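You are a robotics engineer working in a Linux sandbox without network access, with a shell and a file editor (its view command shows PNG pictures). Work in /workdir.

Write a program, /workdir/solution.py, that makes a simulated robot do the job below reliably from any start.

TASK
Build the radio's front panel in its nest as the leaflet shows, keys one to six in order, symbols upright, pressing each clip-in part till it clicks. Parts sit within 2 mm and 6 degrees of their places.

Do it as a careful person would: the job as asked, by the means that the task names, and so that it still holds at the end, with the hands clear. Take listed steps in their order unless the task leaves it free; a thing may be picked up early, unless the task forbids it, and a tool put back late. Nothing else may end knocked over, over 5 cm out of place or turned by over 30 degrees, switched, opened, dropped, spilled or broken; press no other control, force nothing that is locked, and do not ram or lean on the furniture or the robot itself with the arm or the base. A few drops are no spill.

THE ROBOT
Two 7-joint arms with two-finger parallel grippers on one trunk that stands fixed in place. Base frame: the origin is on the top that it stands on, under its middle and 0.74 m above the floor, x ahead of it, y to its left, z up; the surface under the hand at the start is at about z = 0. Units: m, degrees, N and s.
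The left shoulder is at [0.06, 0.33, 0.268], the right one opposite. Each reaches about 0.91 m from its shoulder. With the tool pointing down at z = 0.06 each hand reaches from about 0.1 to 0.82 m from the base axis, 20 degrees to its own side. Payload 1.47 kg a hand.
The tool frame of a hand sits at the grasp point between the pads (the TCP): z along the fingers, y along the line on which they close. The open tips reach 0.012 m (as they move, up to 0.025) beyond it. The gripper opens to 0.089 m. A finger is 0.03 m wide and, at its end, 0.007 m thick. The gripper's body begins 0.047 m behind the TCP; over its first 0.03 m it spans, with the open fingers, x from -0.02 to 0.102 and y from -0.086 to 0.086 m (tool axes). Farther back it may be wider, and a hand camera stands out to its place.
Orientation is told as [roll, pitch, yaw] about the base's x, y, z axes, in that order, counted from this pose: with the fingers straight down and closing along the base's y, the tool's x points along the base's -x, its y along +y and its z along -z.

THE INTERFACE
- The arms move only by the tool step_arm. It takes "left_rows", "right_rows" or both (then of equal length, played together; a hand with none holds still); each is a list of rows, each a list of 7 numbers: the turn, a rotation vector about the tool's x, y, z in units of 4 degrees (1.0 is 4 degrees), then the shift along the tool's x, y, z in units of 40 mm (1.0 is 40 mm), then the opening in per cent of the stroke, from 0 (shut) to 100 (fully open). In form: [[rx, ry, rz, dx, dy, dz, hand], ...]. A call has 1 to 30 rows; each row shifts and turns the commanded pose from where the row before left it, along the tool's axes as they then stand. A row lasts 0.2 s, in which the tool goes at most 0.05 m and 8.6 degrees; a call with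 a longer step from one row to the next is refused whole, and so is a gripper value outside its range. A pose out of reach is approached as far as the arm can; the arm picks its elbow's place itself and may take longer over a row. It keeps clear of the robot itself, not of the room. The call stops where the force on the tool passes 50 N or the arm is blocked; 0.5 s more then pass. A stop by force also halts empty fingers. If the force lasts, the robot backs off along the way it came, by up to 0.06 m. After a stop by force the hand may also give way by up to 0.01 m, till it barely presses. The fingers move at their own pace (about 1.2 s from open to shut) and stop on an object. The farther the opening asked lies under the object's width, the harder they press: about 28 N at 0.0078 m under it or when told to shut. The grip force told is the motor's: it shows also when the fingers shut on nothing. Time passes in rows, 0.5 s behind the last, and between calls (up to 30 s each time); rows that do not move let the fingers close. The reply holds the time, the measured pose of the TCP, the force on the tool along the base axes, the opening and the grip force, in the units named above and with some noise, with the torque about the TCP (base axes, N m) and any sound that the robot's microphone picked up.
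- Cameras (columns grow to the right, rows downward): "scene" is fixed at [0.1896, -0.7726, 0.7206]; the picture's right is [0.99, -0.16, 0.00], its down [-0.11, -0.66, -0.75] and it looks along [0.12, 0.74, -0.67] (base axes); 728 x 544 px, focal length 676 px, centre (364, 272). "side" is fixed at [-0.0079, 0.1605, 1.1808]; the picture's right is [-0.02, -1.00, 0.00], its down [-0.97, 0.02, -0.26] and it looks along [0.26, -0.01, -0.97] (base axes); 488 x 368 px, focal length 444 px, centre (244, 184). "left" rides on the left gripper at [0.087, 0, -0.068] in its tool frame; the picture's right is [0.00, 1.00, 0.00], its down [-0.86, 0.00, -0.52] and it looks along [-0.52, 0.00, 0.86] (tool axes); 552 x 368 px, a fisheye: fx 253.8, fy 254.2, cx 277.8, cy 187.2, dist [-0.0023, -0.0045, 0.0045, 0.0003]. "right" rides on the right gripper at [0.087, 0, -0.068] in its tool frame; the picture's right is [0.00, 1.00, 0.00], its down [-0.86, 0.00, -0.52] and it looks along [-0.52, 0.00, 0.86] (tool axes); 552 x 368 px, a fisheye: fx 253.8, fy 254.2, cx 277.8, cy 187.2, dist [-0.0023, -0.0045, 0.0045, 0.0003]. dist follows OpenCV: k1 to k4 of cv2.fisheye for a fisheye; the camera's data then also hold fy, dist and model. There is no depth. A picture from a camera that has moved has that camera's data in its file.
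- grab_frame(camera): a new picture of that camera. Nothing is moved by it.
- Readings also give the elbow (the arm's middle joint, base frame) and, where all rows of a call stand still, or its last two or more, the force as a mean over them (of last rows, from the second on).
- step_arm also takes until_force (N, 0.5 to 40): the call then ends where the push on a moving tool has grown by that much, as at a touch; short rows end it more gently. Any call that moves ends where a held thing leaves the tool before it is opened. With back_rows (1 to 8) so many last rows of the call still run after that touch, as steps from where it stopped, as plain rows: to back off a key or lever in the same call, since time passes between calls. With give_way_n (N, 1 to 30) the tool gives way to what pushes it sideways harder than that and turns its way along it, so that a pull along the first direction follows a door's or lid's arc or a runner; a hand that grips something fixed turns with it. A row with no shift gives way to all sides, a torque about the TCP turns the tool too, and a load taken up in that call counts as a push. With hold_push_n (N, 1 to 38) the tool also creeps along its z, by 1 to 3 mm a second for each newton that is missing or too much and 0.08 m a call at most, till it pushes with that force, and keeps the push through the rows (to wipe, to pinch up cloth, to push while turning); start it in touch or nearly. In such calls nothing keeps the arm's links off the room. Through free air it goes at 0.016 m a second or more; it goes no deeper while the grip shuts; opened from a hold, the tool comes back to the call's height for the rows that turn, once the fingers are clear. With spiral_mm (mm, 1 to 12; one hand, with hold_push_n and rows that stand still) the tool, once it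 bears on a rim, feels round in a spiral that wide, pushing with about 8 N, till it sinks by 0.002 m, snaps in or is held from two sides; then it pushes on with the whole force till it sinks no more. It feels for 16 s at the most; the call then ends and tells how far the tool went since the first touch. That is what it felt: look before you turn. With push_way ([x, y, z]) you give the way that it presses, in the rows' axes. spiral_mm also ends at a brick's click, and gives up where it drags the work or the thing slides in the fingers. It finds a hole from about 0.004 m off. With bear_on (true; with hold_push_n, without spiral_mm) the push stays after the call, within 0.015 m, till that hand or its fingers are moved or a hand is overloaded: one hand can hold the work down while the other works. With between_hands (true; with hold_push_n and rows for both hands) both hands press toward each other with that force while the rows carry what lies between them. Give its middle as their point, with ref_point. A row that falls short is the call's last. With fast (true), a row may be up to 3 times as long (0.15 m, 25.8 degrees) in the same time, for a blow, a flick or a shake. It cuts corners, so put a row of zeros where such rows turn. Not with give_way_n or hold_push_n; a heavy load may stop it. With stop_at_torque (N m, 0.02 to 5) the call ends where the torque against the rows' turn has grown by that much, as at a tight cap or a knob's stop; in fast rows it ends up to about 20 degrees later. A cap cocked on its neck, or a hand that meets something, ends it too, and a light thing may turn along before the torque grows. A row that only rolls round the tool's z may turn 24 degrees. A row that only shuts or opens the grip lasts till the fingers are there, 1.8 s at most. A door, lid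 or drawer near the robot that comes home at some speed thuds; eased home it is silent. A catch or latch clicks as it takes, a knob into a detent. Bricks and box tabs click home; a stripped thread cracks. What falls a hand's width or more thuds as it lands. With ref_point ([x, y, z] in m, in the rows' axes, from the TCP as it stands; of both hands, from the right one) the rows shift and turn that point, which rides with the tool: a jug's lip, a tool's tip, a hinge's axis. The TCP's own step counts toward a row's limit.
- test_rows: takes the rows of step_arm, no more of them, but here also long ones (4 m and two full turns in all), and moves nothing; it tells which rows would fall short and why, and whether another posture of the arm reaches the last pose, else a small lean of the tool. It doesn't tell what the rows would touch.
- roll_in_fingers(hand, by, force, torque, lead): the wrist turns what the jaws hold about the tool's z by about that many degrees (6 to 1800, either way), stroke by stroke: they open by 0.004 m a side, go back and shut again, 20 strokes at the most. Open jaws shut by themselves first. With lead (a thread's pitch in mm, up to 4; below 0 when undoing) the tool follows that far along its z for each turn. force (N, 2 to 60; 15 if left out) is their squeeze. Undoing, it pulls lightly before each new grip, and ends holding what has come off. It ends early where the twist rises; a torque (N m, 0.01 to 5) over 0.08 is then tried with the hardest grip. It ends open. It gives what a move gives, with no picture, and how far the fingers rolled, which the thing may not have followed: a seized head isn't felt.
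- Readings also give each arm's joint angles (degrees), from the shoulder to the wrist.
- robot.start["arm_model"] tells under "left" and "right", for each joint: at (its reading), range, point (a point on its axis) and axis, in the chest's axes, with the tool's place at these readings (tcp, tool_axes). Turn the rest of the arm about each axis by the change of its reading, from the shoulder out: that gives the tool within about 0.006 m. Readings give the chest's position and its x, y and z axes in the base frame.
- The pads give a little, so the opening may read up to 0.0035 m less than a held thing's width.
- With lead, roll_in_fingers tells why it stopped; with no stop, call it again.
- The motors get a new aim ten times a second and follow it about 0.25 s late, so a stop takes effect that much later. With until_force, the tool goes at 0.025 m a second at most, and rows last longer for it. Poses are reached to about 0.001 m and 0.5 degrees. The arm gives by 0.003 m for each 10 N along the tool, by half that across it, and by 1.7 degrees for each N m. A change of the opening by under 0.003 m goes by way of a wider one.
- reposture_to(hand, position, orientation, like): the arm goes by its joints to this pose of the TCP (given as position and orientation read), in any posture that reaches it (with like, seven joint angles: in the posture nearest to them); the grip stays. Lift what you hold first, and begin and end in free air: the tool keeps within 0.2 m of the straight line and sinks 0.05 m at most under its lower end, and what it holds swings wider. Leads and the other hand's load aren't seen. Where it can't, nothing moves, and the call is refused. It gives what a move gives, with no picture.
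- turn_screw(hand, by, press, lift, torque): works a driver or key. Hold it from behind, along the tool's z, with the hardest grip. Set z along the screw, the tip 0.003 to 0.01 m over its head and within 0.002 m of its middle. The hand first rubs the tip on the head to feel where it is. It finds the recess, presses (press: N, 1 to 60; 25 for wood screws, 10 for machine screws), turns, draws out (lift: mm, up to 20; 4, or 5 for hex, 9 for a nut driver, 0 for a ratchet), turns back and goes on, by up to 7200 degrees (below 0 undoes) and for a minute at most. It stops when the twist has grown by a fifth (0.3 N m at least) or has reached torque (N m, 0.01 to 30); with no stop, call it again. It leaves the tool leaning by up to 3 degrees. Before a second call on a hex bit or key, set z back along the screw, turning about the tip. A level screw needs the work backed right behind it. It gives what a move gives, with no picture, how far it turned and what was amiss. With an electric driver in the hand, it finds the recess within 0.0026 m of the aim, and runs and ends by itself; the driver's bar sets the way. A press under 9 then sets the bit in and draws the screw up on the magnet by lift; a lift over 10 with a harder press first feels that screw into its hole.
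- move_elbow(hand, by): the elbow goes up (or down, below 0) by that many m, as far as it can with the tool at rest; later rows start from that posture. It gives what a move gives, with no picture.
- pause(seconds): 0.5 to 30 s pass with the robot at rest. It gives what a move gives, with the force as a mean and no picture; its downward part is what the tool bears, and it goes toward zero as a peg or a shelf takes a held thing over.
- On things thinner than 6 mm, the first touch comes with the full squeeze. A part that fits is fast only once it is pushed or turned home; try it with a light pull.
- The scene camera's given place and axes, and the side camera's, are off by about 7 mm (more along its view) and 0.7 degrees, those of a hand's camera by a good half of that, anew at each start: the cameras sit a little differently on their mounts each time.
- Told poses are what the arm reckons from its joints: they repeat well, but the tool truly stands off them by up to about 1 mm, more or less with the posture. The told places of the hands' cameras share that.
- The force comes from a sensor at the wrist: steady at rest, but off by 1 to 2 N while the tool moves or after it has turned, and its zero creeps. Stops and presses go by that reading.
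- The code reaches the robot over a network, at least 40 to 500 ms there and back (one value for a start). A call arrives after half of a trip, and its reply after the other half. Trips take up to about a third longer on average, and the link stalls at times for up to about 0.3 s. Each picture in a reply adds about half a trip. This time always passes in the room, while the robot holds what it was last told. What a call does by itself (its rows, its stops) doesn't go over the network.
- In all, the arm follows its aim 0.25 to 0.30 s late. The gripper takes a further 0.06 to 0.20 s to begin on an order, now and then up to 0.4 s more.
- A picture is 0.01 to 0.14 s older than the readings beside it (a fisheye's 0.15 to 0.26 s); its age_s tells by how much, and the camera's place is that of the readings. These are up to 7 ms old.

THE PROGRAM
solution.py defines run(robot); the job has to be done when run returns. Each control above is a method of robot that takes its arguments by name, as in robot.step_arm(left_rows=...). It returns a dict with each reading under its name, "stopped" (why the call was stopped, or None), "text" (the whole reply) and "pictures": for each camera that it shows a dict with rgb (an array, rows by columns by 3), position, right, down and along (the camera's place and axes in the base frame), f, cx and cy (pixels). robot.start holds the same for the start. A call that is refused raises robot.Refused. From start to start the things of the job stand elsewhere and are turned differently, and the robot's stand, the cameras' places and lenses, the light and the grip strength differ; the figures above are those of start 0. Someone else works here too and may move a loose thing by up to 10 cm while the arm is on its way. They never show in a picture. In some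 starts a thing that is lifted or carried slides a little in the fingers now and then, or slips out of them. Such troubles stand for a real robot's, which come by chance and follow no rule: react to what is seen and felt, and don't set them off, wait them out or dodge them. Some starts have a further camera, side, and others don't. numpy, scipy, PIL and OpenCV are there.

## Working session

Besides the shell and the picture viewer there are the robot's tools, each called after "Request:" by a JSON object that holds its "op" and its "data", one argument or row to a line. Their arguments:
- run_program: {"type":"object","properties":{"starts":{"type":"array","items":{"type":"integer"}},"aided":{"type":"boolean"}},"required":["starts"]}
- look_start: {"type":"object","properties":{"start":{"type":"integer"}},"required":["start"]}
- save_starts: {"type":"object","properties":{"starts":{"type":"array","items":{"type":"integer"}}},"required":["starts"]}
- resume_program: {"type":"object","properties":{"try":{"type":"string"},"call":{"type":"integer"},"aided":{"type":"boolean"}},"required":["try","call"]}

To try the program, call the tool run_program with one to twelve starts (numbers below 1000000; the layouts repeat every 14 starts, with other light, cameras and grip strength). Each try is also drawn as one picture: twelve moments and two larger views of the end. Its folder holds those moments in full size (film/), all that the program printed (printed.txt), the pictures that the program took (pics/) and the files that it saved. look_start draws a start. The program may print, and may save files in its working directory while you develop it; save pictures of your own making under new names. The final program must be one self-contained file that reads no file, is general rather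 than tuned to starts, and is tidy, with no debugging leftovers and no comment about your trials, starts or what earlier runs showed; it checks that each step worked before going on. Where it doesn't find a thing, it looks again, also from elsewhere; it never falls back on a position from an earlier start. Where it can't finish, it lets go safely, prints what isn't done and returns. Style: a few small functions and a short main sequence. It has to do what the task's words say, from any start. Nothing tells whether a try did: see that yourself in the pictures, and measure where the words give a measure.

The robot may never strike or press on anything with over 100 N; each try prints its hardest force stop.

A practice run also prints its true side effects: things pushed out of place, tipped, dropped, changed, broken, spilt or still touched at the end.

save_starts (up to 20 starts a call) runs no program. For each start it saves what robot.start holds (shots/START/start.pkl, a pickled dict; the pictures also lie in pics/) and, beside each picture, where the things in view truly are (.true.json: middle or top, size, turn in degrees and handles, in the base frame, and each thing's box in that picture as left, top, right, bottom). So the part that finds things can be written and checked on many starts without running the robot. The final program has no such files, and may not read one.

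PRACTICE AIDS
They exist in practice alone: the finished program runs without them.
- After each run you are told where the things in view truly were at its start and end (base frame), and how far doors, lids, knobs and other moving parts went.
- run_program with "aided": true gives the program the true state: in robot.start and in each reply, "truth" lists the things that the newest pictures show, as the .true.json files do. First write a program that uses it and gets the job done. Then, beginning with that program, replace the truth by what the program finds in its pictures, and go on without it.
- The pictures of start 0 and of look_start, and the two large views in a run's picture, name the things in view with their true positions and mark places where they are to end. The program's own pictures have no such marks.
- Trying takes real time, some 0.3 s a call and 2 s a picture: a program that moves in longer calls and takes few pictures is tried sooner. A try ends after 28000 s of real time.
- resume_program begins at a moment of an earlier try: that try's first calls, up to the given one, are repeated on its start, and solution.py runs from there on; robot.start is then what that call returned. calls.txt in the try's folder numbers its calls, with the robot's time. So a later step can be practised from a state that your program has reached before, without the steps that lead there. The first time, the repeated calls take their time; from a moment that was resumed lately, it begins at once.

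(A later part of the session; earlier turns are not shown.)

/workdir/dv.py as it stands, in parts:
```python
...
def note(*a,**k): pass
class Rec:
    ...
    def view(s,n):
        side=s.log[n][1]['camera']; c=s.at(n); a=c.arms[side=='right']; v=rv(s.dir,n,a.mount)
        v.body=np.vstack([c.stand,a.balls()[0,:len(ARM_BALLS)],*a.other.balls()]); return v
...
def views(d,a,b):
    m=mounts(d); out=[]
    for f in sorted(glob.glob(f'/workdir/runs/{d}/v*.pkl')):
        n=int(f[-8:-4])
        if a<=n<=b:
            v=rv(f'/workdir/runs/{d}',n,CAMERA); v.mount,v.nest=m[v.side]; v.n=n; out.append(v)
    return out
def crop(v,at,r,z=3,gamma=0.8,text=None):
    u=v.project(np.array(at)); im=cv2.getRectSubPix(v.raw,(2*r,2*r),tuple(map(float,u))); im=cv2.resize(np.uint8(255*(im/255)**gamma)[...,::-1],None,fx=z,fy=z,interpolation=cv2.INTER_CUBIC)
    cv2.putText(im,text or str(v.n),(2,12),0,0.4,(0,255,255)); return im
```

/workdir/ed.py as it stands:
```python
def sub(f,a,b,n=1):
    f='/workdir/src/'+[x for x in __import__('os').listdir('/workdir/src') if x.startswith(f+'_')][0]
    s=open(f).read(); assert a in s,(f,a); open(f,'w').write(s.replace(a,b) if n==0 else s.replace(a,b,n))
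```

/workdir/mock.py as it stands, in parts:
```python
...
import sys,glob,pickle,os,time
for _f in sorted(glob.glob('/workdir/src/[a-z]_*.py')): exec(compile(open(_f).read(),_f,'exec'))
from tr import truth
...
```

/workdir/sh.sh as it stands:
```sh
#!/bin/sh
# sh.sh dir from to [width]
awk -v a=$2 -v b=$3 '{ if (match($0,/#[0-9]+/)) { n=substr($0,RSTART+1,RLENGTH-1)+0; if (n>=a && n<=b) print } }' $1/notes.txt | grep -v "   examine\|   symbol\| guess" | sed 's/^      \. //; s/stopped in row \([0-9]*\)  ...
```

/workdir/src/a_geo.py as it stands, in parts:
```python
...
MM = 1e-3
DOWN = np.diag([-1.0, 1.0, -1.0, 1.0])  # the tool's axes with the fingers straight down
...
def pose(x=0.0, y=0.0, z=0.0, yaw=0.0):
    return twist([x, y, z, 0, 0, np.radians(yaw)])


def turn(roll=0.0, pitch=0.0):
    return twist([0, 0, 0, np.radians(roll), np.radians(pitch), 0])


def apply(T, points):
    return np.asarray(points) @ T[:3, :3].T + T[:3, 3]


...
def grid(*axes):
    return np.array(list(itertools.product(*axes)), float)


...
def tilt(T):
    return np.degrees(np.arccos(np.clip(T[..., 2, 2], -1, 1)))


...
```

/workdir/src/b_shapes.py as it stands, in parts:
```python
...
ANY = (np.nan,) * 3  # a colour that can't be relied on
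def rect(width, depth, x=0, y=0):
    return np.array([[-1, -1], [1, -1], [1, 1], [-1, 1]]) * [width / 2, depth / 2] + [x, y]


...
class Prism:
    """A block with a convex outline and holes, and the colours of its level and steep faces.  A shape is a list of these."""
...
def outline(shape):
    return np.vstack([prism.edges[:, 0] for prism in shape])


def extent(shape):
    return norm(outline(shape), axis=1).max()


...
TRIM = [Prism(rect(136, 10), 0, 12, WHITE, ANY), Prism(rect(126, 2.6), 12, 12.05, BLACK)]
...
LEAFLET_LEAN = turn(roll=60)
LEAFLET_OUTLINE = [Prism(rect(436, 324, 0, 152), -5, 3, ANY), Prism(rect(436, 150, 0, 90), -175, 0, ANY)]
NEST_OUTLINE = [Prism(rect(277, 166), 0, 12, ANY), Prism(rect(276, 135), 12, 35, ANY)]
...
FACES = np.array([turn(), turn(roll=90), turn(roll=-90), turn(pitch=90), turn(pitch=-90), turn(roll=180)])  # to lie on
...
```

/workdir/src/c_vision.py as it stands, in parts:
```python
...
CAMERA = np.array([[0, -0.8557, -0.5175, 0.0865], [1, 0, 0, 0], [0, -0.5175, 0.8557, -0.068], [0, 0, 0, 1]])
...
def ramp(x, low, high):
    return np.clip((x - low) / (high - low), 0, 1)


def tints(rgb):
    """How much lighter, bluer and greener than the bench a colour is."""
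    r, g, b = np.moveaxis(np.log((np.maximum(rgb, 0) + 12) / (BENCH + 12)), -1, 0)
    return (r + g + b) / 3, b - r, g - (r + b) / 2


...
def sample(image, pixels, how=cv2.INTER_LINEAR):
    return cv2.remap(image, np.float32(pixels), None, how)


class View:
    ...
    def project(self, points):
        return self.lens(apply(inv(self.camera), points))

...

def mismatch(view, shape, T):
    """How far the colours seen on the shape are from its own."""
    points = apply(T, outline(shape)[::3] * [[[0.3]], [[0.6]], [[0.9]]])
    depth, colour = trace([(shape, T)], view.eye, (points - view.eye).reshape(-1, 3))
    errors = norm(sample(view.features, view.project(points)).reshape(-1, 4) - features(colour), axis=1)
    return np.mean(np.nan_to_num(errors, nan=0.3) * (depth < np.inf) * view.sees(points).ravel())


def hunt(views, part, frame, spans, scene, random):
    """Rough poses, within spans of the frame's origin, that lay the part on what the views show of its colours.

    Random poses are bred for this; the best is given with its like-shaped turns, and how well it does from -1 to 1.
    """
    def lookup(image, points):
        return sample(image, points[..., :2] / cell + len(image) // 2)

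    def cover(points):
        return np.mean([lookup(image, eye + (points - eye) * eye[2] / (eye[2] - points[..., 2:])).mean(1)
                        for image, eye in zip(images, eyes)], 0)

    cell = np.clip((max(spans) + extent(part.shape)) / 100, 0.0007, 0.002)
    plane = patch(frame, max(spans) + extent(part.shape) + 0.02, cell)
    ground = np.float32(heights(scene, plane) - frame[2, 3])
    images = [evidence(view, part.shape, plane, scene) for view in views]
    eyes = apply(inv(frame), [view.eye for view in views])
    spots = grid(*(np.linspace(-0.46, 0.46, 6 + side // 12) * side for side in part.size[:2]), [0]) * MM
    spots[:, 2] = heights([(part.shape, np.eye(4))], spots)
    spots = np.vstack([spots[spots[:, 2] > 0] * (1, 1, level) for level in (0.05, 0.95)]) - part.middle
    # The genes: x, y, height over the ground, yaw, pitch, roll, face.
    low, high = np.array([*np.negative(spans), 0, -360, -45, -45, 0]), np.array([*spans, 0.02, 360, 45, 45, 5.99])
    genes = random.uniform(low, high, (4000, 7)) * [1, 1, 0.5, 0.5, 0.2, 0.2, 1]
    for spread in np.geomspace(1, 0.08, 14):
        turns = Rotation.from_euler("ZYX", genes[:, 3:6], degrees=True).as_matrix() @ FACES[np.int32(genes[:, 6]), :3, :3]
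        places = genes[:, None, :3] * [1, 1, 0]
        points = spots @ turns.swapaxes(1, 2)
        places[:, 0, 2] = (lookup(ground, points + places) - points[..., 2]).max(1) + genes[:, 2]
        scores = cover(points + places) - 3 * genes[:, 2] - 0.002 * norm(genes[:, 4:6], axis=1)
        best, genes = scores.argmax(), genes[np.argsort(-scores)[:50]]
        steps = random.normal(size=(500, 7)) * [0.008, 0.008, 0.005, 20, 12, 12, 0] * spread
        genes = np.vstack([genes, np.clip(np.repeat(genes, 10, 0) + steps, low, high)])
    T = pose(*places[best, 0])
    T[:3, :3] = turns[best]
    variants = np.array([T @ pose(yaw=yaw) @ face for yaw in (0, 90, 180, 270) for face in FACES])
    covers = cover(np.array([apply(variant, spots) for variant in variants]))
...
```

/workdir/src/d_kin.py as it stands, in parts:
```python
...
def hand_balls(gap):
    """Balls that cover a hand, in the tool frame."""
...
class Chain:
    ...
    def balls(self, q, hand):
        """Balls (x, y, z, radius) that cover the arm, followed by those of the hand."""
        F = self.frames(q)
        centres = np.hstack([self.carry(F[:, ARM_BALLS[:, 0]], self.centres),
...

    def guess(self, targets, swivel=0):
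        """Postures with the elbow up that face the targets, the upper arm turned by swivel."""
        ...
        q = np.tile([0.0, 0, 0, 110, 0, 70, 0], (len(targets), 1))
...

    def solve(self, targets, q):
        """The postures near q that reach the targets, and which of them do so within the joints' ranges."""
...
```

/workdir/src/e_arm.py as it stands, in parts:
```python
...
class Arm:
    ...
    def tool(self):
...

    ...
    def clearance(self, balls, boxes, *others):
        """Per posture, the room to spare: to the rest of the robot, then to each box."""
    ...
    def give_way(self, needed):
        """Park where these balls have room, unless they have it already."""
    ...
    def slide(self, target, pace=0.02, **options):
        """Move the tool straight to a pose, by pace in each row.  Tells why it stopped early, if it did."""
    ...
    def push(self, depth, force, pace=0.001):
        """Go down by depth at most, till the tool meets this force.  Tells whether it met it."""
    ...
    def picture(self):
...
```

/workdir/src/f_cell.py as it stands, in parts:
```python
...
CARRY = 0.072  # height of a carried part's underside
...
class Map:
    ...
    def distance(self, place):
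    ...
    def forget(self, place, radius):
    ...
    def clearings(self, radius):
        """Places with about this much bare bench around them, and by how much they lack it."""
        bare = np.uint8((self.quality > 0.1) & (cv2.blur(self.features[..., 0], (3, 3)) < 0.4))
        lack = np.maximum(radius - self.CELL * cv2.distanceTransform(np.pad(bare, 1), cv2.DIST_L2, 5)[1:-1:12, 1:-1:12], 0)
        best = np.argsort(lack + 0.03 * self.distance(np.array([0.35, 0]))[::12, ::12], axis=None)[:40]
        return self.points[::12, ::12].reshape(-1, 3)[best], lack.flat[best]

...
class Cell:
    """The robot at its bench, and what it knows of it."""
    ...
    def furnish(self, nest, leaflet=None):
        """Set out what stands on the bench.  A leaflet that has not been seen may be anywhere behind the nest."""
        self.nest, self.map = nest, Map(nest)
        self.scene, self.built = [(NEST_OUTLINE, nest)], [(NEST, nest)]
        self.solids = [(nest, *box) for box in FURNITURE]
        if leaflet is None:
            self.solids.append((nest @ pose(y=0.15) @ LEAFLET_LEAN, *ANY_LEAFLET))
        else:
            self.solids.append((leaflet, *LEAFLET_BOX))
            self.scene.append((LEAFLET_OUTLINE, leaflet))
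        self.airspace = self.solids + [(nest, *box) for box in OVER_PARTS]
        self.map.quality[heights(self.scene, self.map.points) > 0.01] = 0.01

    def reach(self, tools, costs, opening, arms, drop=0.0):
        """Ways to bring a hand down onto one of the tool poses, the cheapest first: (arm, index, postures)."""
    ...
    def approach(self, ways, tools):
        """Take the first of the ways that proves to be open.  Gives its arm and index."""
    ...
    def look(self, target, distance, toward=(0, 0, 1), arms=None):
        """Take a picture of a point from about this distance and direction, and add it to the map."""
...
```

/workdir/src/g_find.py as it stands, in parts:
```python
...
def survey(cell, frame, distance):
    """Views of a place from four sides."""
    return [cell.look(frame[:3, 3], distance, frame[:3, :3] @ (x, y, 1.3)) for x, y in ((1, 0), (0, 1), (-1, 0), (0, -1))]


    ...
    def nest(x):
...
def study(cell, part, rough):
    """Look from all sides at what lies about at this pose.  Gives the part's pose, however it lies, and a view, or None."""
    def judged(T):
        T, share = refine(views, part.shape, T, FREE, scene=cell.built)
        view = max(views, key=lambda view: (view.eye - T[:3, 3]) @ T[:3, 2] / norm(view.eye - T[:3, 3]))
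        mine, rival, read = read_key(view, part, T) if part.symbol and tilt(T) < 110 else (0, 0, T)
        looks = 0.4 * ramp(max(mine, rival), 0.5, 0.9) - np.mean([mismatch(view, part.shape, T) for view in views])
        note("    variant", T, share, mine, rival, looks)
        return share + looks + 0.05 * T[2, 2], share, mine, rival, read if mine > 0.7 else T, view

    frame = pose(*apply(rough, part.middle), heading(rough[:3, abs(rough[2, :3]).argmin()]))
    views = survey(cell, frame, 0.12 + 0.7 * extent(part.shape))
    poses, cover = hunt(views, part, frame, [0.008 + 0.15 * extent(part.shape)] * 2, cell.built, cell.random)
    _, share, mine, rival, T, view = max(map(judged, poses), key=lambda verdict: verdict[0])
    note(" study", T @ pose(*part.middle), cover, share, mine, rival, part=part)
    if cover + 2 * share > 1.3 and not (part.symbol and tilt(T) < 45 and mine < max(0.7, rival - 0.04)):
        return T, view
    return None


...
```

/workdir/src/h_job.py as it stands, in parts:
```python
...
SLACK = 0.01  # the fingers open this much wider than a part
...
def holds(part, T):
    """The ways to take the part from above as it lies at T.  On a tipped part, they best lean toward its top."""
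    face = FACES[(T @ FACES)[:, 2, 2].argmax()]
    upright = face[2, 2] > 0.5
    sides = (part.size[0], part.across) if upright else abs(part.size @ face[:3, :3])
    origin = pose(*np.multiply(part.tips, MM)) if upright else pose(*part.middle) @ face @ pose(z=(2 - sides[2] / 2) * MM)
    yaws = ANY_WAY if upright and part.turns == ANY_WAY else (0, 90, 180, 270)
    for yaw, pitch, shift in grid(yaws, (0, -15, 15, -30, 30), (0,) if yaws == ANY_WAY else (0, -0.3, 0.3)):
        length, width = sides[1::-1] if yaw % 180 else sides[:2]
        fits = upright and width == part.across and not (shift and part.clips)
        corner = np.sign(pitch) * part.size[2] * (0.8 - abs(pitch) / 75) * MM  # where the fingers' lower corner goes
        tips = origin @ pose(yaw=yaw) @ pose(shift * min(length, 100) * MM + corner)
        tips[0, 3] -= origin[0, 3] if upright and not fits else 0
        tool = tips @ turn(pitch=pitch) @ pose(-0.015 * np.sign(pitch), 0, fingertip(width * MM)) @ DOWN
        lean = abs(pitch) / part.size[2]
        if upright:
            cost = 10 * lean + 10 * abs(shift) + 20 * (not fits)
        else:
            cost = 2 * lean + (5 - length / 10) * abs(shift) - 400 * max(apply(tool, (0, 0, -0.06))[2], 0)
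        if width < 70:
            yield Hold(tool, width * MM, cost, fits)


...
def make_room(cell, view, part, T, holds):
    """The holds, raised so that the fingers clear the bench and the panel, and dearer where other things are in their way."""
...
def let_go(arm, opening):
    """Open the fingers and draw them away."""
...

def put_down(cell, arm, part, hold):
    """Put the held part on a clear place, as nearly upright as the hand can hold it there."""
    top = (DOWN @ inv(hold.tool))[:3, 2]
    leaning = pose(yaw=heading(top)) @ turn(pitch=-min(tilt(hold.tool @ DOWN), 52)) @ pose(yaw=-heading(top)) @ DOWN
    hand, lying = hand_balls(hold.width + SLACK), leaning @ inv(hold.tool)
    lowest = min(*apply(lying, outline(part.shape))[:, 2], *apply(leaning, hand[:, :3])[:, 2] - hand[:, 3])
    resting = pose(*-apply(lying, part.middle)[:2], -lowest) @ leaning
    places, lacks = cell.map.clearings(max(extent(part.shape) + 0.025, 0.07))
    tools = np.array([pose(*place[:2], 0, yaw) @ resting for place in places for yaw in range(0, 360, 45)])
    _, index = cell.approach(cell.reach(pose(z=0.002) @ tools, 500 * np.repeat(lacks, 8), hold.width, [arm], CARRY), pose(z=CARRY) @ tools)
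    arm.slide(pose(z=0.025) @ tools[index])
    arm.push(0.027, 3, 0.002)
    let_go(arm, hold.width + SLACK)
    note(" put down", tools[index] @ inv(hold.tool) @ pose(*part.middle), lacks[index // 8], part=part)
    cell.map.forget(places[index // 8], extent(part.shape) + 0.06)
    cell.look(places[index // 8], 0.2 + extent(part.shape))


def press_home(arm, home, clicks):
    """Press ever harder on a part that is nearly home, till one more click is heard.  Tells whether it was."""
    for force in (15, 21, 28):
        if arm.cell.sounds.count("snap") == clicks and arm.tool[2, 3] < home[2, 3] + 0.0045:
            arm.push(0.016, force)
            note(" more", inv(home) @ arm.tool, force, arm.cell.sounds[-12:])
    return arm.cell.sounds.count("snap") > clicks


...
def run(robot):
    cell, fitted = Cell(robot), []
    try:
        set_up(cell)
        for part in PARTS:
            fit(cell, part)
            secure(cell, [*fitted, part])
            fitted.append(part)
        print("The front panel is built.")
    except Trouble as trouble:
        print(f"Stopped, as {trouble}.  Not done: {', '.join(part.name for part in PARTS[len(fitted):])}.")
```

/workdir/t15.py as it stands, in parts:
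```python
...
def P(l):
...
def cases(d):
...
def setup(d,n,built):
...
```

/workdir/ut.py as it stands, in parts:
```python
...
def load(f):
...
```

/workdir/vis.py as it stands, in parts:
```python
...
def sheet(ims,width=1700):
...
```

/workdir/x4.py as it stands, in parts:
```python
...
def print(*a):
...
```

View /workdir/v/a.png

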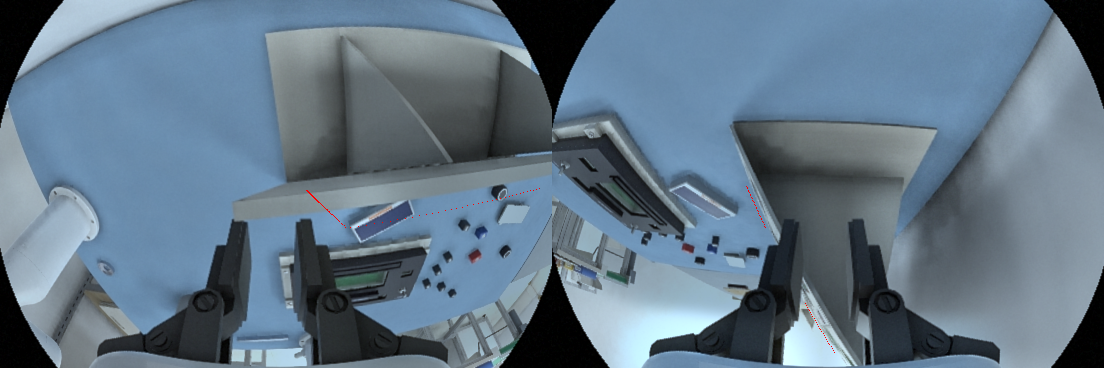

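```bash
cd /workdir && python3 - <<'E'
from ed import sub
sub('b','''LEAFLET_OUTLINE = [Prism(rect(436, 324, 0, 152), -5, 3, ANY), Prism(rect(436, 150, 0, 90), -175, 0, ANY)]''',
'''LEAFLET_OUTLINE = [Prism(rect(450, 324, 0, 152), -5, 3, ANY), Prism(rect(460, 150, 0, 80), -175, 0, ANY)]''')
sub('f','''            self.scene.append((LEAFLET_OUTLINE, leaflet))
''','''            self.scene.append((LEAFLET_OUTLINE, leaflet))
            self.built.append((LEAFLET_OUTLINE, leaflet))
''')
sub('c','''    def cover(points):
        return np.mean([lookup(image, eye + (points - eye) * eye[2] / (eye[2] - points[..., 2:])).mean(1)
                        for image, eye in zip(images, eyes)], 0)
''','''    def cover(points):
        shown = np.array([lookup(image, eye + (points - eye) * eye[2] / (eye[2] - points[..., 2:])) for image, eye in zip(images, eyes)])
        return shown[..., :solid].mean((0, 2)) - np.maximum(shown[..., solid:].min(0), 0).mean(1)
''')
sub('c''','''    # The genes''','''    around = grid(*[(-1, 0, 1)] * 3)
    around = around[around.any(1)] * (np.array(part.size) / 2 + 4) * MM
    solid, spots = len(spots), np.vstack([spots, around])
    # The genes''') if False else None
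sub('c','''    # The genes''','''    around = np.delete(grid(*[(-1, 0, 1)] * 3), 13, 0) * (np.array(part.size) / 2 + 3) * MM
    solid, spots = len(spots), np.vstack([spots, around])
    # The genes''')
sub('c','''(lookup(ground, points + places) - points[..., 2]).max(1)''','''(lookup(ground, points + places) - points[..., 2])[:, :solid].max(1)''')
sub('c','''def hunt(''','''def marking(view, part, T):
    """How clearly, from 0 to 1, the view shows print on the part's top.  Half, if it can't show the top."""
    top = apply(T, grid(*(np.linspace(-0.3, 0.3, 15) * side for side in part.size[:2]), part.size[2:]) * MM)
    if facing(view, T) < 0.15:
        return 0.5
    return ramp(np.ptp(np.percentile(tints(sample(view.rgb, view.project(top[None])))[0], (5, 95))), 0.3, 0.8)


def hunt(''')
sub('c','''def mismatch(''','''def facing(view, T):
    return (view.eye - T[:3, 3]) @ T[:3, 2] / norm(view.eye - T[:3, 3])


def mismatch(''')
sub('g','''        view = max(views, key=lambda view: (view.eye - T[:3, 3]) @ T[:3, 2] / norm(view.eye - T[:3, 3]))
''','''        view = max(views, key=lambda view: facing(view, T))
''')
sub('g','''        looks = 0.4 * ramp(max(mine, rival), 0.5, 0.9) - np.mean([mismatch(view, part.shape, T) for view in views])
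''','''        looks = 0.6 * marking(view, part, T) if part.symbol or part.shape is TRIM else 0
        looks -= np.mean([mismatch(view, part.shape, T) for view in views])
''')
sub('g','(x, y, 1.3)','(x, y, 1)')
sub('g','0.12 + 0.7 * extent(part.shape))','0.14 + 0.6 * extent(part.shape))')
E
timeout 560 python3 t15.py 023_start165 > /tmp/a.txt 2>&1 & cd /workdir; timeout 560 python3 t15.py 023_start167; wait; cat /tmp/a.txt
```

```text
167 81 bezel OK | black bezel err [0 0 0] tilt 13/13 top 47 [0.87 0.61 0.   0.  ] 6s
167 140 slot trim no | black bezel err [-36 -27  -8] tilt 9/0 top -125 [0.41 0.2  0.   0.  ] 4s
167 168 slot trim no | black bezel err [-31 -32  -9] tilt 94/0 top -135 [0.42 0.41 0.   0.  ] 4s
167 185 slot trim OK | display err [  0 199  17] tilt 90/0 top -42 [0.8  0.34 0.   0.  ] 5s
167 208 slot trim no | display err [ 19 207  56] tilt 78/0 top 138 [0.77 0.16 0.   0.  ] 5s
167 228 slot trim OK | display err [ 48 243  22] tilt 153/0 top -130 [0.78 0.31 0.   0.  ] 4s
167 250 slot trim no | display err [ 10 201  29] tilt 91/0 top -45 [0.83 0.21 0.   0.  ] 5s
167 272 slot trim OK | er slot trim err [-1  1 -1] tilt 178/180 top 47 [0.37 0.84 0.   0.  ] 3s
167 323 slot trim no | black bezel err [-38 -41  -8] tilt 3/0 top -25 [0.29 0.24 0.   0.  ] 4s
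167 341 slot trim OK | er slot trim err [ 0 -1 -1] tilt 177/90 top -28 [0.8  0.76 0.   0.  ] 3s
167 386 slot trim OK | er slot trim err [ 0  0 -1] tilt 179/90 top 171 [0.66 0.77 0.   0.  ] 4s
167 430 slot trim OK | er slot trim err [1 0 0] tilt 170/90 top 44 [0.75 0.97 0.   0.  ] 4s
167 478 slot trim OK | er slot trim err [0 0 0] tilt 164/90 top -45 [0.76 0.96 0.   0.  ] 5s
167 530 slot trim OK | er slot trim err [ 1 -1  0] tilt 169/90 top -46 [0.84 0.9  0.   0.  ] 4s
165 60 light guide OK |  light guide err [ 0  0 -1] tilt 1/0 top -162 [0.92 0.6  0.   0.  ] 3s
165 97 light guide OK |  light guide err [ 0  0 -1] tilt 2/0 top -133 [0.82 0.6  0.   0.  ] 5s
165 157 display OK | display err [0 0 0] tilt 24/25 top -177 [0.38 0.64 0.   0.  ] 4s
165 188 display OK | display err [ 0  0 -1] tilt 1/0 top -167 [0.58 0.53 0.   0.  ] 4s
165 228 display OK | display err [ 1  0 -1] tilt 180/180 top -178 [0.85 0.57 0.   0.  ] 4s
165 272 display OK | display err [-1  0  0] tilt 0/0 top -89 [0.7  0.68 0.   0.  ] 4s
165 331 key 1 no |  fascia knob err [0 5 0] tilt 19/0 top -8 [0.8  0.36 0.36 0.3 ] 4s
165 391 key 1 OK | mber one key err [-1  1 -1] tilt 179/180 top -155 [0.83 0.69 0.   0.  ] 2s
165 410 key 1 OK |  fascia knob err [0 5 2] tilt 80/0 top -132 [0.81 0.38 0.35 0.38] 2s
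165 425 key 1 OK | mber one key err [-1  1 -1] tilt 179/180 top 117 [0.84 0.79 0.   0.  ] 2s
165 458 key 1 OK | mber one key err [0 0 0] tilt 88/90 top -131 [0.82 0.57 0.63 0.54] 3s
165 490 key 1 OK | mber one key err [0 1 0] tilt 88/90 top -83 [0.8  0.7  0.66 0.58] 4s
165 522 key 1 OK | mber one key err [ 1 -1  0] tilt 176/90 top 148 [0.74 0.55 0.   0.  ] 2s
165 564 key 1 OK |  fascia knob err [1 3 4] tilt 73/0 top -112 [0.82 0.35 0.33 0.32] 4s
165 587 key 1 OK | mber one key err [ 1 -1  0] tilt 178/90 top 149 [0.73 0.49 0.   0.  ] 4s
```

```bash
cd /workdir && VV=1 python3 t15.py 023_start167:430:341 023_start165:522 | awk '!s[$0]++' | head -48; python3 - <<'E'
from dv import *
rows=[crop(v,(.222,.187,.005),85,2,0.7) for v in views('023_start167',410,430)[-4:]]+[crop(v,(.237,.170,.005),85,2,0.7) for v in views('023_start167',320,341)[-4:]]
cv2.imwrite('v/a.png',sheet(rows,1400))
E
```

```text
167 341 slot trim OK | er slot trim err [ 0 -1 -1] tilt 177/90 top -28 [0.8  0.76 0.   0.  ] 4s
     tilt 177 top -28 z 4 [0.76 0.   0.   0.25]
     tilt 8 top 142 z 5 [ 0.29  0.    0.   -0.29]
167 430 slot trim OK | er slot trim err [1 0 0] tilt 170/90 top 44 [0.75 0.97 0.   0.  ] 4s
     tilt 10 top -136 z 5 [ 0.47  0.    0.   -0.28]
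     tilt 170 top 44 z 5 [0.97 0.   0.   0.25]
165 522 key 1 OK | mber one key err [ 1 -1  0] tilt 176/90 top 148 [0.74 0.55 0.   0.  ] 2s
     tilt 5 top -29 z 8 [ 0.55  0.22  0.31 -0.1 ]
     tilt 176 top 148 z 8 [0.55 0.   0.   0.18]
     tilt 11 top -68 z 7 [ 0.49  0.24  0.31 -0.14]
     tilt 165 top 129 z 11 [0.49 0.   0.   0.11]
```

View /workdir/v/a.png

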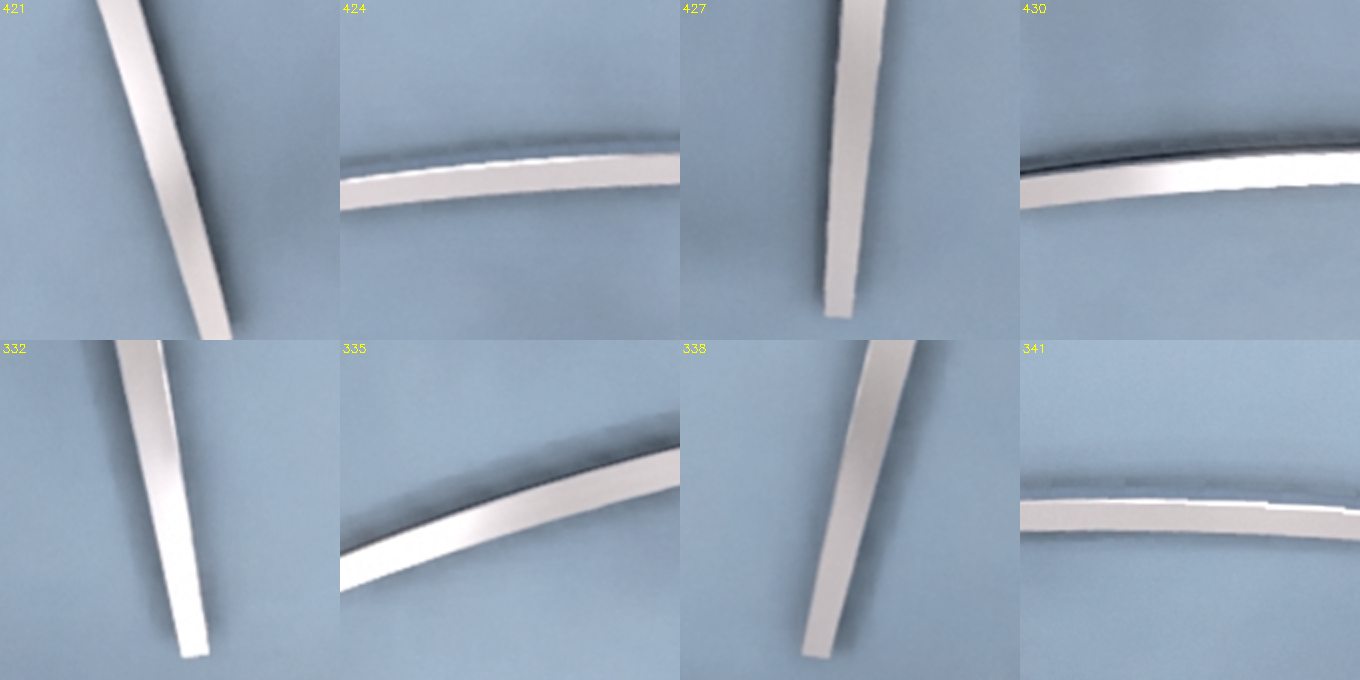

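```bash
cd /workdir && python3 - <<'E'
from ed import sub
sub('c','''    variants = np.array([T @ pose(yaw=yaw) @ face for yaw in (0, 90, 180, 270) for face in FACES])
    covers = cover(np.array([apply(variant, spots) for variant in variants]))
    return frame @ variants[covers > covers[0] - 0.2] @ pose(*-part.middle), covers[0]
''','''    variants = np.array([pose(yaw=yaw) @ face for yaw in (0, 90, 180, 270) for face in FACES])
    alike = abs(abs(variants[:, :3, :3] @ part.size) - part.size).max(1) < 7
    return frame @ T @ variants[alike] @ pose(*-part.middle), cover((points + places)[[best]])[0]
''')
sub('g','if cover + 2 * share > 1.3 and','if cover > 0.25 and share > 0.44 and')
E
VV=1 python3 t15.py 023_start167:430:341 023_start165:522 | awk '!s[$0]++' | head -48
```

```text
167 341 slot trim OK | er slot trim err [ 0 -1 -1] tilt 177/90 top -28 [0.8  0.76 0.   0.  ] 5s
     tilt 177 top -28 z 4 [0.76 0.   0.   0.25]
     tilt 85 top 138 z 4 [ 0.78  0.    0.   -0.03]
     tilt 95 top -42 z 4 [ 0.78  0.    0.   -0.16]
     tilt 8 top 142 z 5 [ 0.29  0.    0.   -0.29]
167 430 slot trim OK | er slot trim err [ 1  0 -1] tilt 94/90 top 45 [0.75 0.86 0.   0.  ] 5s
     tilt 10 top -136 z 5 [ 0.47  0.    0.   -0.28]
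     tilt 94 top 45 z 4 [0.86 0.   0.   0.45]
     tilt 89 top -135 z 4 [ 0.82  0.    0.   -0.15]
     tilt 170 top 44 z 5 [0.97 0.   0.   0.25]
165 522 key 1 OK | mber one key err [ 1 -1  0] tilt 176/90 top 148 [0.74 0.55 0.   0.  ] 8s
     tilt 5 top -29 z 8 [ 0.55  0.22  0.31 -0.1 ]
     tilt 69 top 75 z 8 [ 0.41  0.31  0.33 -0.33]
     tilt 111 top -107 z 9 [ 0.37  0.    0.   -0.04]
     tilt 89 top 165 z 9 [0.63 0.39 0.37 0.01]
     tilt 89 top -15 z 9 [ 0.58  0.23  0.34 -0.19]
     tilt 176 top 148 z 8 [0.55 0.   0.   0.18]
     tilt 11 top -68 z 7 [ 0.49  0.24  0.31 -0.14]
     tilt 90 top 165 z 8 [ 0.51  0.36  0.36 -0.01]
     tilt 89 top -16 z 8 [ 0.54  0.22  0.28 -0.23]
     tilt 107 top -107 z 8 [ 0.4   0.23  0.25 -0.02]
     tilt 77 top 74 z 12 [0.44 0.27 0.3  0.17]
     tilt 165 top 129 z 11 [0.49 0.   0.   0.11]
     tilt 111 top -107 z 9 [ 0.37  0.    0.   -0.03]
     tilt 89 top -15 z 9 [ 0.58  0.23  0.34 -0.2 ]
     tilt 89 top 165 z 9 [0.63 0.39 0.37 0.  ]
```

```bash
cd /workdir && ./sh.sh runs/023_start165 458 507 190
```

```text
993s #458     variant <245.6 -239.2 -1.7 | -6.7 6.3 49.2> 0.455 0.282 0.304 -0.026
993s #458     variant <238.9 -245.1 7.4 | -92.5 81.3 -46.7> 0.532 0.249 0.338 -0.119
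993s #458     variant <251.4 -231.3 6.6 | -75.6 -82.4 124.3> 0.565 0.630 0.537 0.054
993s #458     variant <245.2 -236.4 16.0 | 173.3 6.1 49.7> 0.449 0 0 -0.042
993s #458     variant <246.1 -237.1 -0.1 | -1.5 -1.2 138.4> 0.527 0.269 0.269 -0.055
993s #458     variant <238.9 -245.2 7.3 | 89.9 -1.2 137.9> 0.702 0.325 0.349 -0.130
993s #458     variant <246.1 -237.7 17.9 | 178.7 -1.3 138.6> 0.531 0 0 -0.059
993s #458     variant <245.6 -239.2 -1.7 | 6.7 -6.3 -130.8> 0.455 0.282 0.304 -0.025
993s #458     variant <251.4 -231.3 6.6 | 75.6 82.4 -55.7> 0.565 0.630 0.537 0.052
993s #458     variant <238.9 -245.1 7.4 | 92.5 -81.3 133.3> 0.532 0.249 0.338 -0.115
993s #458     variant <245.2 -236.4 16.0 | -173.3 -6.1 -130.3> 0.449 0 0 -0.041
993s #458     variant <246.1 -237.1 -0.1 | 1.5 1.2 -41.6> 0.527 0.269 0.269 -0.052
993s #458     variant <238.9 -245.2 7.3 | -89.9 1.2 -42.1> 0.702 0.325 0.349 -0.128
993s #458     variant <246.1 -237.7 17.9 | -178.7 1.3 -41.4> 0.531 0 0 -0.060
993s #458  study <245.1 -238.4 6.9 | -75.6 -82.4 124.3> 0.847 0.565 0.630 0.537  TRUE [ 245. -238.    7.] -44.0 90
#459 999.6 repo r [ 246.1 -238.3  103.7] [1.7, -7.6, 138.1] F[0.3, 0.7, -0.5] g49.1/0.1  
#460 1001.0 step r [ 246.1 -238.3  103.7] [1.7, -7.6, 138.2] F[0.5, 0.8, -0.2] g29.1/0.0  
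1002s #462  hover <245.3 -239.2 6.9 | -75.6 -82.4 122.2> 0.945 right <22.0 -3.4 9.5 | 90.0 0.0 75.0> -2.029 False  TRUE [ 245. -238.    7.] -44.0 90
#463 1004.2 step r [ 246.1 -239.    53.9] [2.0, -7.8, 136.3] F[0.3, 0.9, -0.2] g29.1/0.1  
#464 1006.9 step r [ 247.1 -238.8   29. ] [1.9, -7.8, 136.4] F[-0.3, -0.2, 0.5] g29.1/0.0  
#465 1008.5 step r [ 246.9 -238.8   28.9] [1.9, -7.7, 136.4] F[0.1, -0.3, 0.5] g19.2/27.3  
#466 1010.5 step r [ 246.8 -238.9  103.6] [1.9, -7.8, 136.3] F[0.1, 0.0, 0.0] g19.2/27.6  
1010s #466  room -0.005 <-4.8 0.0 34.0 | 0.0 0.0 0.0>
#467 1013.3 repo r [ 416.3 -334.2  102.8] [51.9, 0.0, 180.0] F[-0.4, 0.0, 0.4] g19.2/27.5  
#468 1014.7 step r [ 416.3 -333.8   55.8] [51.8, -0.1, 179.9] F[0.0, 0.3, 0.8] g19.2/27.6  
#469 1018.3 step r [ 415.9 -334.3   29.5] [51.8, -0.1, 179.9] F[-0.1, -0.1, -0.1] g19.2/27.3  
#470 1019.7 step r [ 416.3 -334.5   30. ] [51.9, -0.1, 179.9] F[0.1, -1.1, 1.5] g28.9/0.0  
#471 1021.8 step r [ 415.8 -278.8   73. ] [51.8, 0.0, -180.0] F[0.1, -0.1, -0.1] g29.1/0.1  
#472 1023.0 step r [ 416.3 -278.8  100.2] [51.8, 0.0, 180.0] F[0.3, -0.2, 0.4] g29.1/0.1  
1023s #472  put down <418.0 -351.3 17.4 | -11.5 -36.5 108.7> 0.000  TRUE [ 426. -359.    7.] 4.0 90
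#473 1025.4 repo r [ 386.4 -295.8  141.6] [0.1, 16.0, 120.1] F[0.5, -0.6, -0.7] g29.1/0.0  
1027s #475 TROUBLE it lies awkwardly  TRUE [ 426. -359.    7.] 4.0 90
1027s #475 == key 1 
#476 1031.9 repo r [ 418.8 -309.    69.3] [0.3, 0.2, 99.8] F[-0.3, -0.6, -0.4] g29.1/0.1  
1033s #478  close <425.0 -358.6 0.0 | 0.0 0.0 -175.6> 0.970 0.662 0.218 0.257  TRUE [ 426. -359.    7.] 4.0 90
#479 1037.1 repo r [ 454.1 -348.6   82.7] [0.1, -15.9, 19.8] F[-0.6, -1.8, 0.2] g29.1/0.1  
#482 1041.6 repo r [ 416.5 -309.9   71.3] [-0.2, 0.0, 100.3] F[0.3, -0.5, -0.3] g29.1/0.1  
#485 1047.2 repo r [ 394.9 -358.6   82. ] [-0.1, -15.9, 179.9] F[0.0, -0.3, -0.3] g29.1/0.0  
#488 1052.2 repo r [ 430.9 -388.4   82.6] [-0.1, -15.9, -79.8] F[-0.4, -0.7, -0.4] g29.1/0.1  
1054s #490     variant <426.2 -358.2 -2.0 | 2.3 3.8 93.3> 0.400 0.224 0.286 -0.013
1054s #490     variant <427.5 -367.7 7.5 | 173.6 87.6 -93.1> 0.443 0.288 0.355 -0.144
1054s #490     variant <426.1 -349.1 7.0 | 28.0 -88.1 68.2> 0.449 0.691 0.576 0.147
1054s #490     variant <426.9 -356.9 16.0 | -177.6 3.9 93.3> 0.396 0 0 -0.027
1054s #490     variant <426.1 -355.9 0.0 | -4.5 0.5 -173.0> 0.498 0.172 0.240 -0.052
1054s #490     variant <427.3 -367.2 7.5 | 91.7 -0.8 -173.7> 0.596 0.249 0.342 -0.121
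1054s #490     variant <425.2 -348.5 6.8 | -88.3 -0.9 -173.3> 0.698 0.663 0.578 0.093
1054s #490     variant <426.1 -357.3 18.0 | 175.4 0.6 -172.9> 0.482 0 0 -0.048
1054s #490     variant <426.2 -358.2 -2.0 | -2.3 -3.8 -86.7> 0.400 0.224 0.286 -0.013
1054s #490     variant <426.1 -349.1 7.0 | -28.0 88.1 -111.8> 0.449 0.691 0.576 0.143
1054s #490     variant <427.5 -367.7 7.5 | -173.6 -87.6 86.9> 0.443 0.288 0.355 -0.145
1054s #490     variant <426.9 -356.9 16.0 | 177.6 -3.9 -86.7> 0.396 0 0 -0.026
1054s #490     variant <426.1 -355.9 0.0 | 4.5 -0.5 7.0> 0.498 0.172 0.240 -0.051
1054s #490     variant <425.2 -348.5 6.8 | 88.3 0.9 6.7> 0.698 0.663 0.578 0.090
1054s #490     variant <427.3 -367.2 7.5 | -91.7 0.8 6.3> 0.596 0.249 0.342 -0.124
1054s #490     variant <426.1 -357.3 18.0 | -175.4 -0.6 7.1> 0.482 0 0 -0.051
1054s #490  study <426.3 -357.9 7.0 | -88.3 -0.9 -173.3> 0.870 0.698 0.663 0.578  TRUE [ 426. -359.    7.] 4.0 90
#491 1059.7 repo r [ 426.5 -351.8   99.6] [-0.9, -1.9, -83.5] F[0.2, -0.5, -0.3] g29.1/0.2  
#492 1061.2 step r [ 426.4 -351.8   99.5] [-1.0, -1.6, -83.4] F[0.1, -0.8, -0.3] g26.0/0.0  
1062s #494  hover <426.3 -359.0 7.0 | -88.3 -0.9 -174.7> 0.903 right <0.0 -20.0 3.8 | 90.0 -90.0 0.0> -0.440 False  TRUE [ 426. -359.    7.] 4.0 90
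#495 1064.4 step r [ 426.8 -352.7   51.6] [-0.8, -1.4, -84.6] F[-0.3, -0.6, -0.1] g26.0/0.1  
#496 1067.0 step r [ 426.  -352.6   27.1] [-0.7, -1.4, -84.6] F[-0.1, -0.2, -0.1] g26.0/0.1  
#497 1068.4 step r [ 426.  -352.6   27.1] [-0.7, -1.4, -84.6] F[0.0, -0.2, -0.3] g16.1/24.9  
#498 1070.4 step r [ 426.  -352.6   99.7] [-1.0, -1.6, -84.6] F[0.1, 0.2, -0.1] g16.1/25.2  
1070s #498  room -0.005 <0.0 4.2 34.0 | 0.0 0.0 90.0>
#499 1073.4 repo r [ 310.  -331.8  117.8] [0.3, -52.1, -90.3] F[-0.5, 0.5, 0.5] g16.1/24.7  
#500 1074.8 step r [ 310.3 -331.9   70.5] [0.1, -52.0, -90.3] F[-0.3, 0.5, 0.7] g16.1/25.3  
#501 1078.4 step r [ 310.8 -331.6   44.3] [0.1, -51.9, -90.3] F[-0.1, -0.2, 0.0] g16.1/24.6  
#502 1080.2 step r [ 310.6 -331.7   44.2] [0.1, -51.9, -90.3] F[0.0, 0.0, -0.1] g26.0/0.1  
#503 1081.8 step r [ 310.3 -288.    78.3] [0.2, -51.9, -90.3] F[0.3, -0.3, -0.4] g26.0/0.1  
#504 1083.0 step r [ 310.7 -287.9  100.3] [0.2, -51.9, -90.3] F[0.4, -0.2, 0.0] g26.0/0.1  
1083s #504  put down <310.0 -351.4 37.6 | -37.7 -0.1 179.7> 0.000  TRUE [ 287. -353.    8.] -131.0 90
#505 1087.1 repo r [ 278.  -295.5  141.9] [0.0, 16.0, 120.0] F[0.5, -1.0, -1.3] g26.0/0.1  
1088s #507 TROUBLE it lies awkwardly  TRUE [ 287. -353.    8.] -131.0 90
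1088s #507 == key 1 
```

```bash
cd /workdir && cat > t16.py <<'E'
from t15 import *
import dv
d='023_start165'
class R: start=pickle.load(open('shots/11/start.pkl','rb')) if os.path.exists('shots/11') else None
for n,part,rough,built,l in cases(d):
    if n!=490: continue
    V,c0=setup(d,n,built); c=Cell(R); c.state=V[-1].state
    N=c0.nest; c.furnish(N,N@P(next(l for l in open(f'runs/{d}/notes.txt') if ' leaflet' in l)))
    T=P(l)@pose(*-part.middle)
    H=list(holds(part,T)); H2=make_room(c,V[-1],part,T,H); tools=np.array([T@h.tool for h in H2])
    ok={i for a,i,q in c.reach(pose(z=0.002)@tools,0,0.026,c.arms,0.072)}
    for i in np.argsort([h.cost for h in H])[:14]: print('%.1f %.1f'%(H[i].cost,H2[i].cost),H[i].width,H[i].tool[:3,3]*1000,'lean %.0f'%tilt(H[i].tool@DOWN),'cam %.0f'%(apply(H[i].tool,CAMERA[:3,3])[2]*1000),i in ok)
E
python3 t16.py
```

```text
-16.8 -16.8 0.016 [  0.   -24.15  22.31] lean 60 cam -19 False
-16.8 -16.8 0.016 [  0.   -24.15  22.31] lean 60 cam 131 False
-15.5 -15.5 0.016 [  0.   -24.15  16.61] lean 60 cam 126 False
-15.5 -15.5 0.016 [  0.   -24.15  16.61] lean 60 cam -24 False
-12.3 -12.3 0.016 [  0.   -24.15  10.91] lean 60 cam -30 False
-12.3 -12.3 0.016 [  0.   -24.15  10.91] lean 60 cam 120 False
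-11.1 -11.1 0.016 [  0.   -23.03  18.58] lean 75 cam 120 False
-11.1 -11.1 0.016 [  0.   -23.03  18.58] lean 75 cam -47 False
-9.8 -9.8 0.016 [  0.   -23.03  12.88] lean 75 cam -53 True
-9.8 -9.8 0.016 [  0.   -23.03  12.88] lean 75 cam 114 False
-6.6 -6.6 0.016 [ -0.   -23.03   7.18] lean 75 cam 108 False
-6.6 -6.6 0.016 [ -0.   -23.03   7.18] lean 75 cam -59 True
-5.2 -5.1 0.016 [  0.  -20.   15.2] lean 90 cam -71 True
-5.2 -5.1 0.016 [  0.  -20.   15.2] lean 90 cam 102 False
```

```bash
cd /workdir && cat >> t16.py <<'E'
    a=c.arms[1]; hand=hand_balls(0.026); tl=pose(z=0.002)@tools; o=np.argsort([h.cost for h in H])[[0,1,6,7]]
    ab,r=a.chain.solve(pose(z=0.072)@tl,a.chain.guess(tl)); th,lo=a.chain.solve(tl,ab)
    print(r[o],lo[o]); print(a.clearance(a.chain.balls(ab,hand),c.airspace)[o]*1000); print(a.clearance(a.chain.balls(th,hand),c.solids)[o]*1000)
    print(a.chain.balls(th,hand)[o[1],23:]*1000)
E
python3 t16.py | tail -n +15 | head -30
```

```text
[ True  True  True  True] [ True  True  True  True]
[[  66.     77.15  224.11 1191.62  951.62   -1.46  352.21  352.69  215.83   42.15  315.11]
 [  66.     77.15  224.11 1191.63  951.63  -39.26  352.21  352.69  215.83   42.15  315.11]
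 [  66.     76.9   225.81 1190.83  950.83  -10.29  353.24  353.91  215.01   41.9   316.23]
 [  66.     76.9   225.81 1190.83  950.83   21.89  353.24  353.91  196.45   41.9   316.24]]
[[  66.      5.15  224.11 1191.57  951.57  -27.91  352.26  352.75  200.05]
 [  66.      5.15  224.11 1191.58  951.58  -62.15  352.26  352.75  205.08]
 [  66.      4.9   225.81 1190.73  950.73  -47.35  353.45  354.16  204.74]
 [  66.      4.9   225.81 1190.73  950.73   -3.47  330.55  330.56  172.12]]
[[ 436.38 -426.17  139.16   40.  ]
 [ 434.31 -412.09  112.75   38.  ]
 [ 408.1  -405.62   95.54   30.  ]
 [ 457.75 -399.79   94.75   30.  ]
 [ 431.37 -383.52  139.57   27.  ]
 [ 442.55 -489.27   60.74   22.  ]
 [ 441.75 -477.43   97.78   14.  ]
 [ 409.12 -351.46   21.04    4.  ]
 [ 409.69 -356.71   18.2     4.  ]
 [ 410.26 -361.97   15.35    4.  ]
 [ 410.83 -367.22   12.51    4.  ]
 [ 411.41 -372.47    9.66    4.  ]
 [ 407.03 -362.     33.76    8.  ]
 [ 407.93 -368.1    45.2     8.  ]
 [ 407.89 -369.88   29.49    8.  ]
 [ 408.79 -375.98   40.94    8.  ]
 [ 408.75 -377.76   25.23    8.  ]
 [ 409.65 -383.86   36.67    8.  ]
 [ 397.19 -386.41   57.87   20.  ]
 [ 391.22 -396.66   75.59   22.  ]
 [ 441.89 -347.61   20.52    4.  ]
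```

```bash
cd /workdir && python3 - <<'E'
from ed import sub
sub('h','400 * max(apply(tool, (0, 0, -0.06))[2], 0)','400 * max(apply(tool, (0.03, 0, -0.06))[2], 0)')
s=open('src/h_job.py').read()
a=s.index('def put_down'); b=s.index('def press_home')
s=s[:a]+'''def put_down(cell, arm, part, hold):
    """Put the held part on a clear place, as nearly upright as the hand can hold it there; failing that, straight down."""
    def resting(pitch):
        tool, hand = turn(pitch=pitch) @ DOWN, hand_balls(hold.width + SLACK)
        lying = tool @ inv(hold.tool)
        lowest = apply(lying, outline(part.shape))[:, 2].min()
        fall = max(lowest - min(apply(tool, hand[:, :3])[:, 2] - hand[:, 3]), 0)
        return tilt(lying) + 3000 * fall, pose(*-apply(lying, part.middle)[:2], fall - lowest) @ tool

    _, rest = min(map(resting, (0, 15, -15, 30, -30, 45, -45, 55, -55)), key=lambda way: way[0])
    places, costs = cell.map.clearings(max(extent(part.shape) + 0.025, 0.07))
    tools = np.array([pose(*place[:2], 0, yaw) @ rest for place in places for yaw in range(0, 360, 45)])
    ways = cell.reach(pose(z=0.002) @ tools, 500 * np.repeat(costs, 8), hold.width, [arm], CARRY)
    try:
        arm.slide(pose(z=0.025) @ tools[cell.approach(ways, pose(z=CARRY) @ tools)[1]])
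    except Trouble:
        cell.mislaid = True
    arm.push(arm.tool[2, 3] - rest[2, 3] + 0.002, 3, 0.002)
    place = apply(arm.tool @ inv(hold.tool), part.middle)
    let_go(arm, hold.width + SLACK)
    note(" put down", place, tilt(rest @ inv(hold.tool)), part=part)
    cell.map.forget(place, extent(part.shape) + 0.06)
    cell.look(place, 0.2 + extent(part.shape))


'''+s[b:]
import re
s=re.sub(r'    T, share = refine\(\[giver.picture.*\n    note\(" handover.*\n','',s)
s=re.sub(r'    view = arm.picture\(\)\n    held, share.*\n    note\(" held.*\n','',s)
s=s.replace('''PARTS[len(fitted):])}.")
''','''PARTS[len(fitted):])}.")
    for arm in cell.arms if cell.map else ():
        with suppress(Trouble):
            arm.give_way(np.r_[cell.nest[:3, 3], 0.16])
''')
open('src/h_job.py','w').write(s)
sub('f','''        """Places with about this much bare bench around them, and by how much they lack it."""''','''        """Places near the middle with about this much bare bench around them, and how poor each one is."""''')
sub('f','''        best = np.argsort(lack + 0.03 * self.distance(np.array([0.35, 0]))[::12, ::12], axis=None)[:40]
        return self.points[::12, ::12].reshape(-1, 3)[best], lack.flat[best]''','''        lack = lack + 0.05 * self.distance(self.points.mean((0, 1)))[::12, ::12]
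        best = np.argsort(lack, axis=None)[:40]
        return self.points[::12, ::12].reshape(-1, 3)[best], lack.flat[best]''')
E
(timeout 550 python3 mock.py 6 > /tmp/m6.txt 2>&1 &) ; timeout 550 python3 mock.py 0; cat /tmp/m6.txt; sed -n 5,48p /tmp/mock0/prof.txt | awk '{print $1,$2,$4,$6}' | sed 's#/workdir/src/##'
```

```text
rkdir/src/h_job.py", line 244, in attempt
    T, view = find(cell, part)
              ~~~~^^^^^^^^^^^^
  File "/workdir/src/g_find.py", line 160, in find
    (score, at), (unseen, blank) = best_guess(cell, part, visited), cell.map.blank()
                                   ~~~~~~~~~~^^^^^^^^^^^^^^^^^^^^^
  File "/workdir/src/g_find.py", line 94, in best_guess
    for at, view in cell.map.hints(part.shape, part.poses(0.005, cell.fallen)):
                                               ~~~~~~~~~~^^^^^^^^^^^^^^^^^^^^
  File "/workdir/src/b_shapes.py", line 158, in poses
    rests = [pose()] + [pose(z=0.01)] * (self.shape is GUIDE) + [pose(z=0.014) @ FACES[-1]] * (self.shape is DISPLAY and fallen)
                                                                ~~~~~~~~~~~~~~~~~~~~~~~~~~~~^~~~~~~~~~~~~~~~~~~~~~~~~~~~~~~~~~~~
TypeError: can't multiply sequence by non-int of type 'numpy.bool'

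dev: robot time 80.8 real 60 cpu 57 MB 368
Ordered by: time 
List reduced 673 168
List reduced 168 40
   
ncalls tottime cumtime filename:lineno(function)
1 0.001 59.837 z_dev.py:69(run)
1 0.000 59.828 h_job.py:286(run)
2 0.000 33.515 h_job.py:262(fit)
2 0.000 33.515 h_job.py:242(attempt)
2 0.000 32.194 g_find.py:153(find)
17 0.143 29.634 f_cell.py:130(look)
1 0.000 26.280 h_job.py:232(set_up)
2 0.001 18.524 g_find.py:38(calibrate)
1189 0.705 18.471 c_vision.py:179(likeness)
5 0.001 14.587 g_find.py:91(best_guess)
21 0.057 14.317 f_cell.py:100(reach)
1 0.000 12.141 g_find.py:138(inspect)
1810 2.045 11.716 b_shapes.py:54(trace)
20 0.001 11.611 e_arm.py:190(picture)
80 0.018 11.509 z_dev.py:39(f)
20 1.358 11.222 /workdir/mock.py:44(grab_frame)
1 0.000 9.874 g_find.py:109(study)
20 0.046 9.830 c_vision.py:190(match)
12 0.011 9.661 f_cell.py:45(hints)
10563 1.403 9.269 b_shapes.py:37(cast)
258 1.082 7.995 d_kin.py:85(solve)
14023 5.760 7.369 b_shapes.py:39(span)
304 0.362 6.891 e_arm.py:72(clearance)
1 0.000 6.533 g_find.py:33(survey)
9 0.001 5.483 g_find.py:71(glance)
11 0.044 5.473 c_vision.py:140(fit_edges)
178 0.166 4.928 c_vision.py:106(edges)
1 0.000 4.169 g_find.py:19(find_nest)
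2952 0.017 4.167 e_arm.py:77(<genexpr>)
2648 0.848 4.071 a_geo.py:71(box_gaps)
1 0.000 3.477 g_find.py:59(find_leaflet)
628 0.848 3.099 d_kin.py:27(ball_gaps)
58 1.117 2.962 c_vision.py:94(sees)
20 0.001 2.957 f_cell.py:118(approach)
20 0.001 2.929 e_arm.py:148(go)
4392 0.717 2.921 a_geo.py:45(rotvec)
2 0.002 2.737 g_find.py:6(spot_nest)
17 0.105 2.458 f_cell.py:29(add)
1 0.157 2.388 c_vision.py:228(hunt)
```

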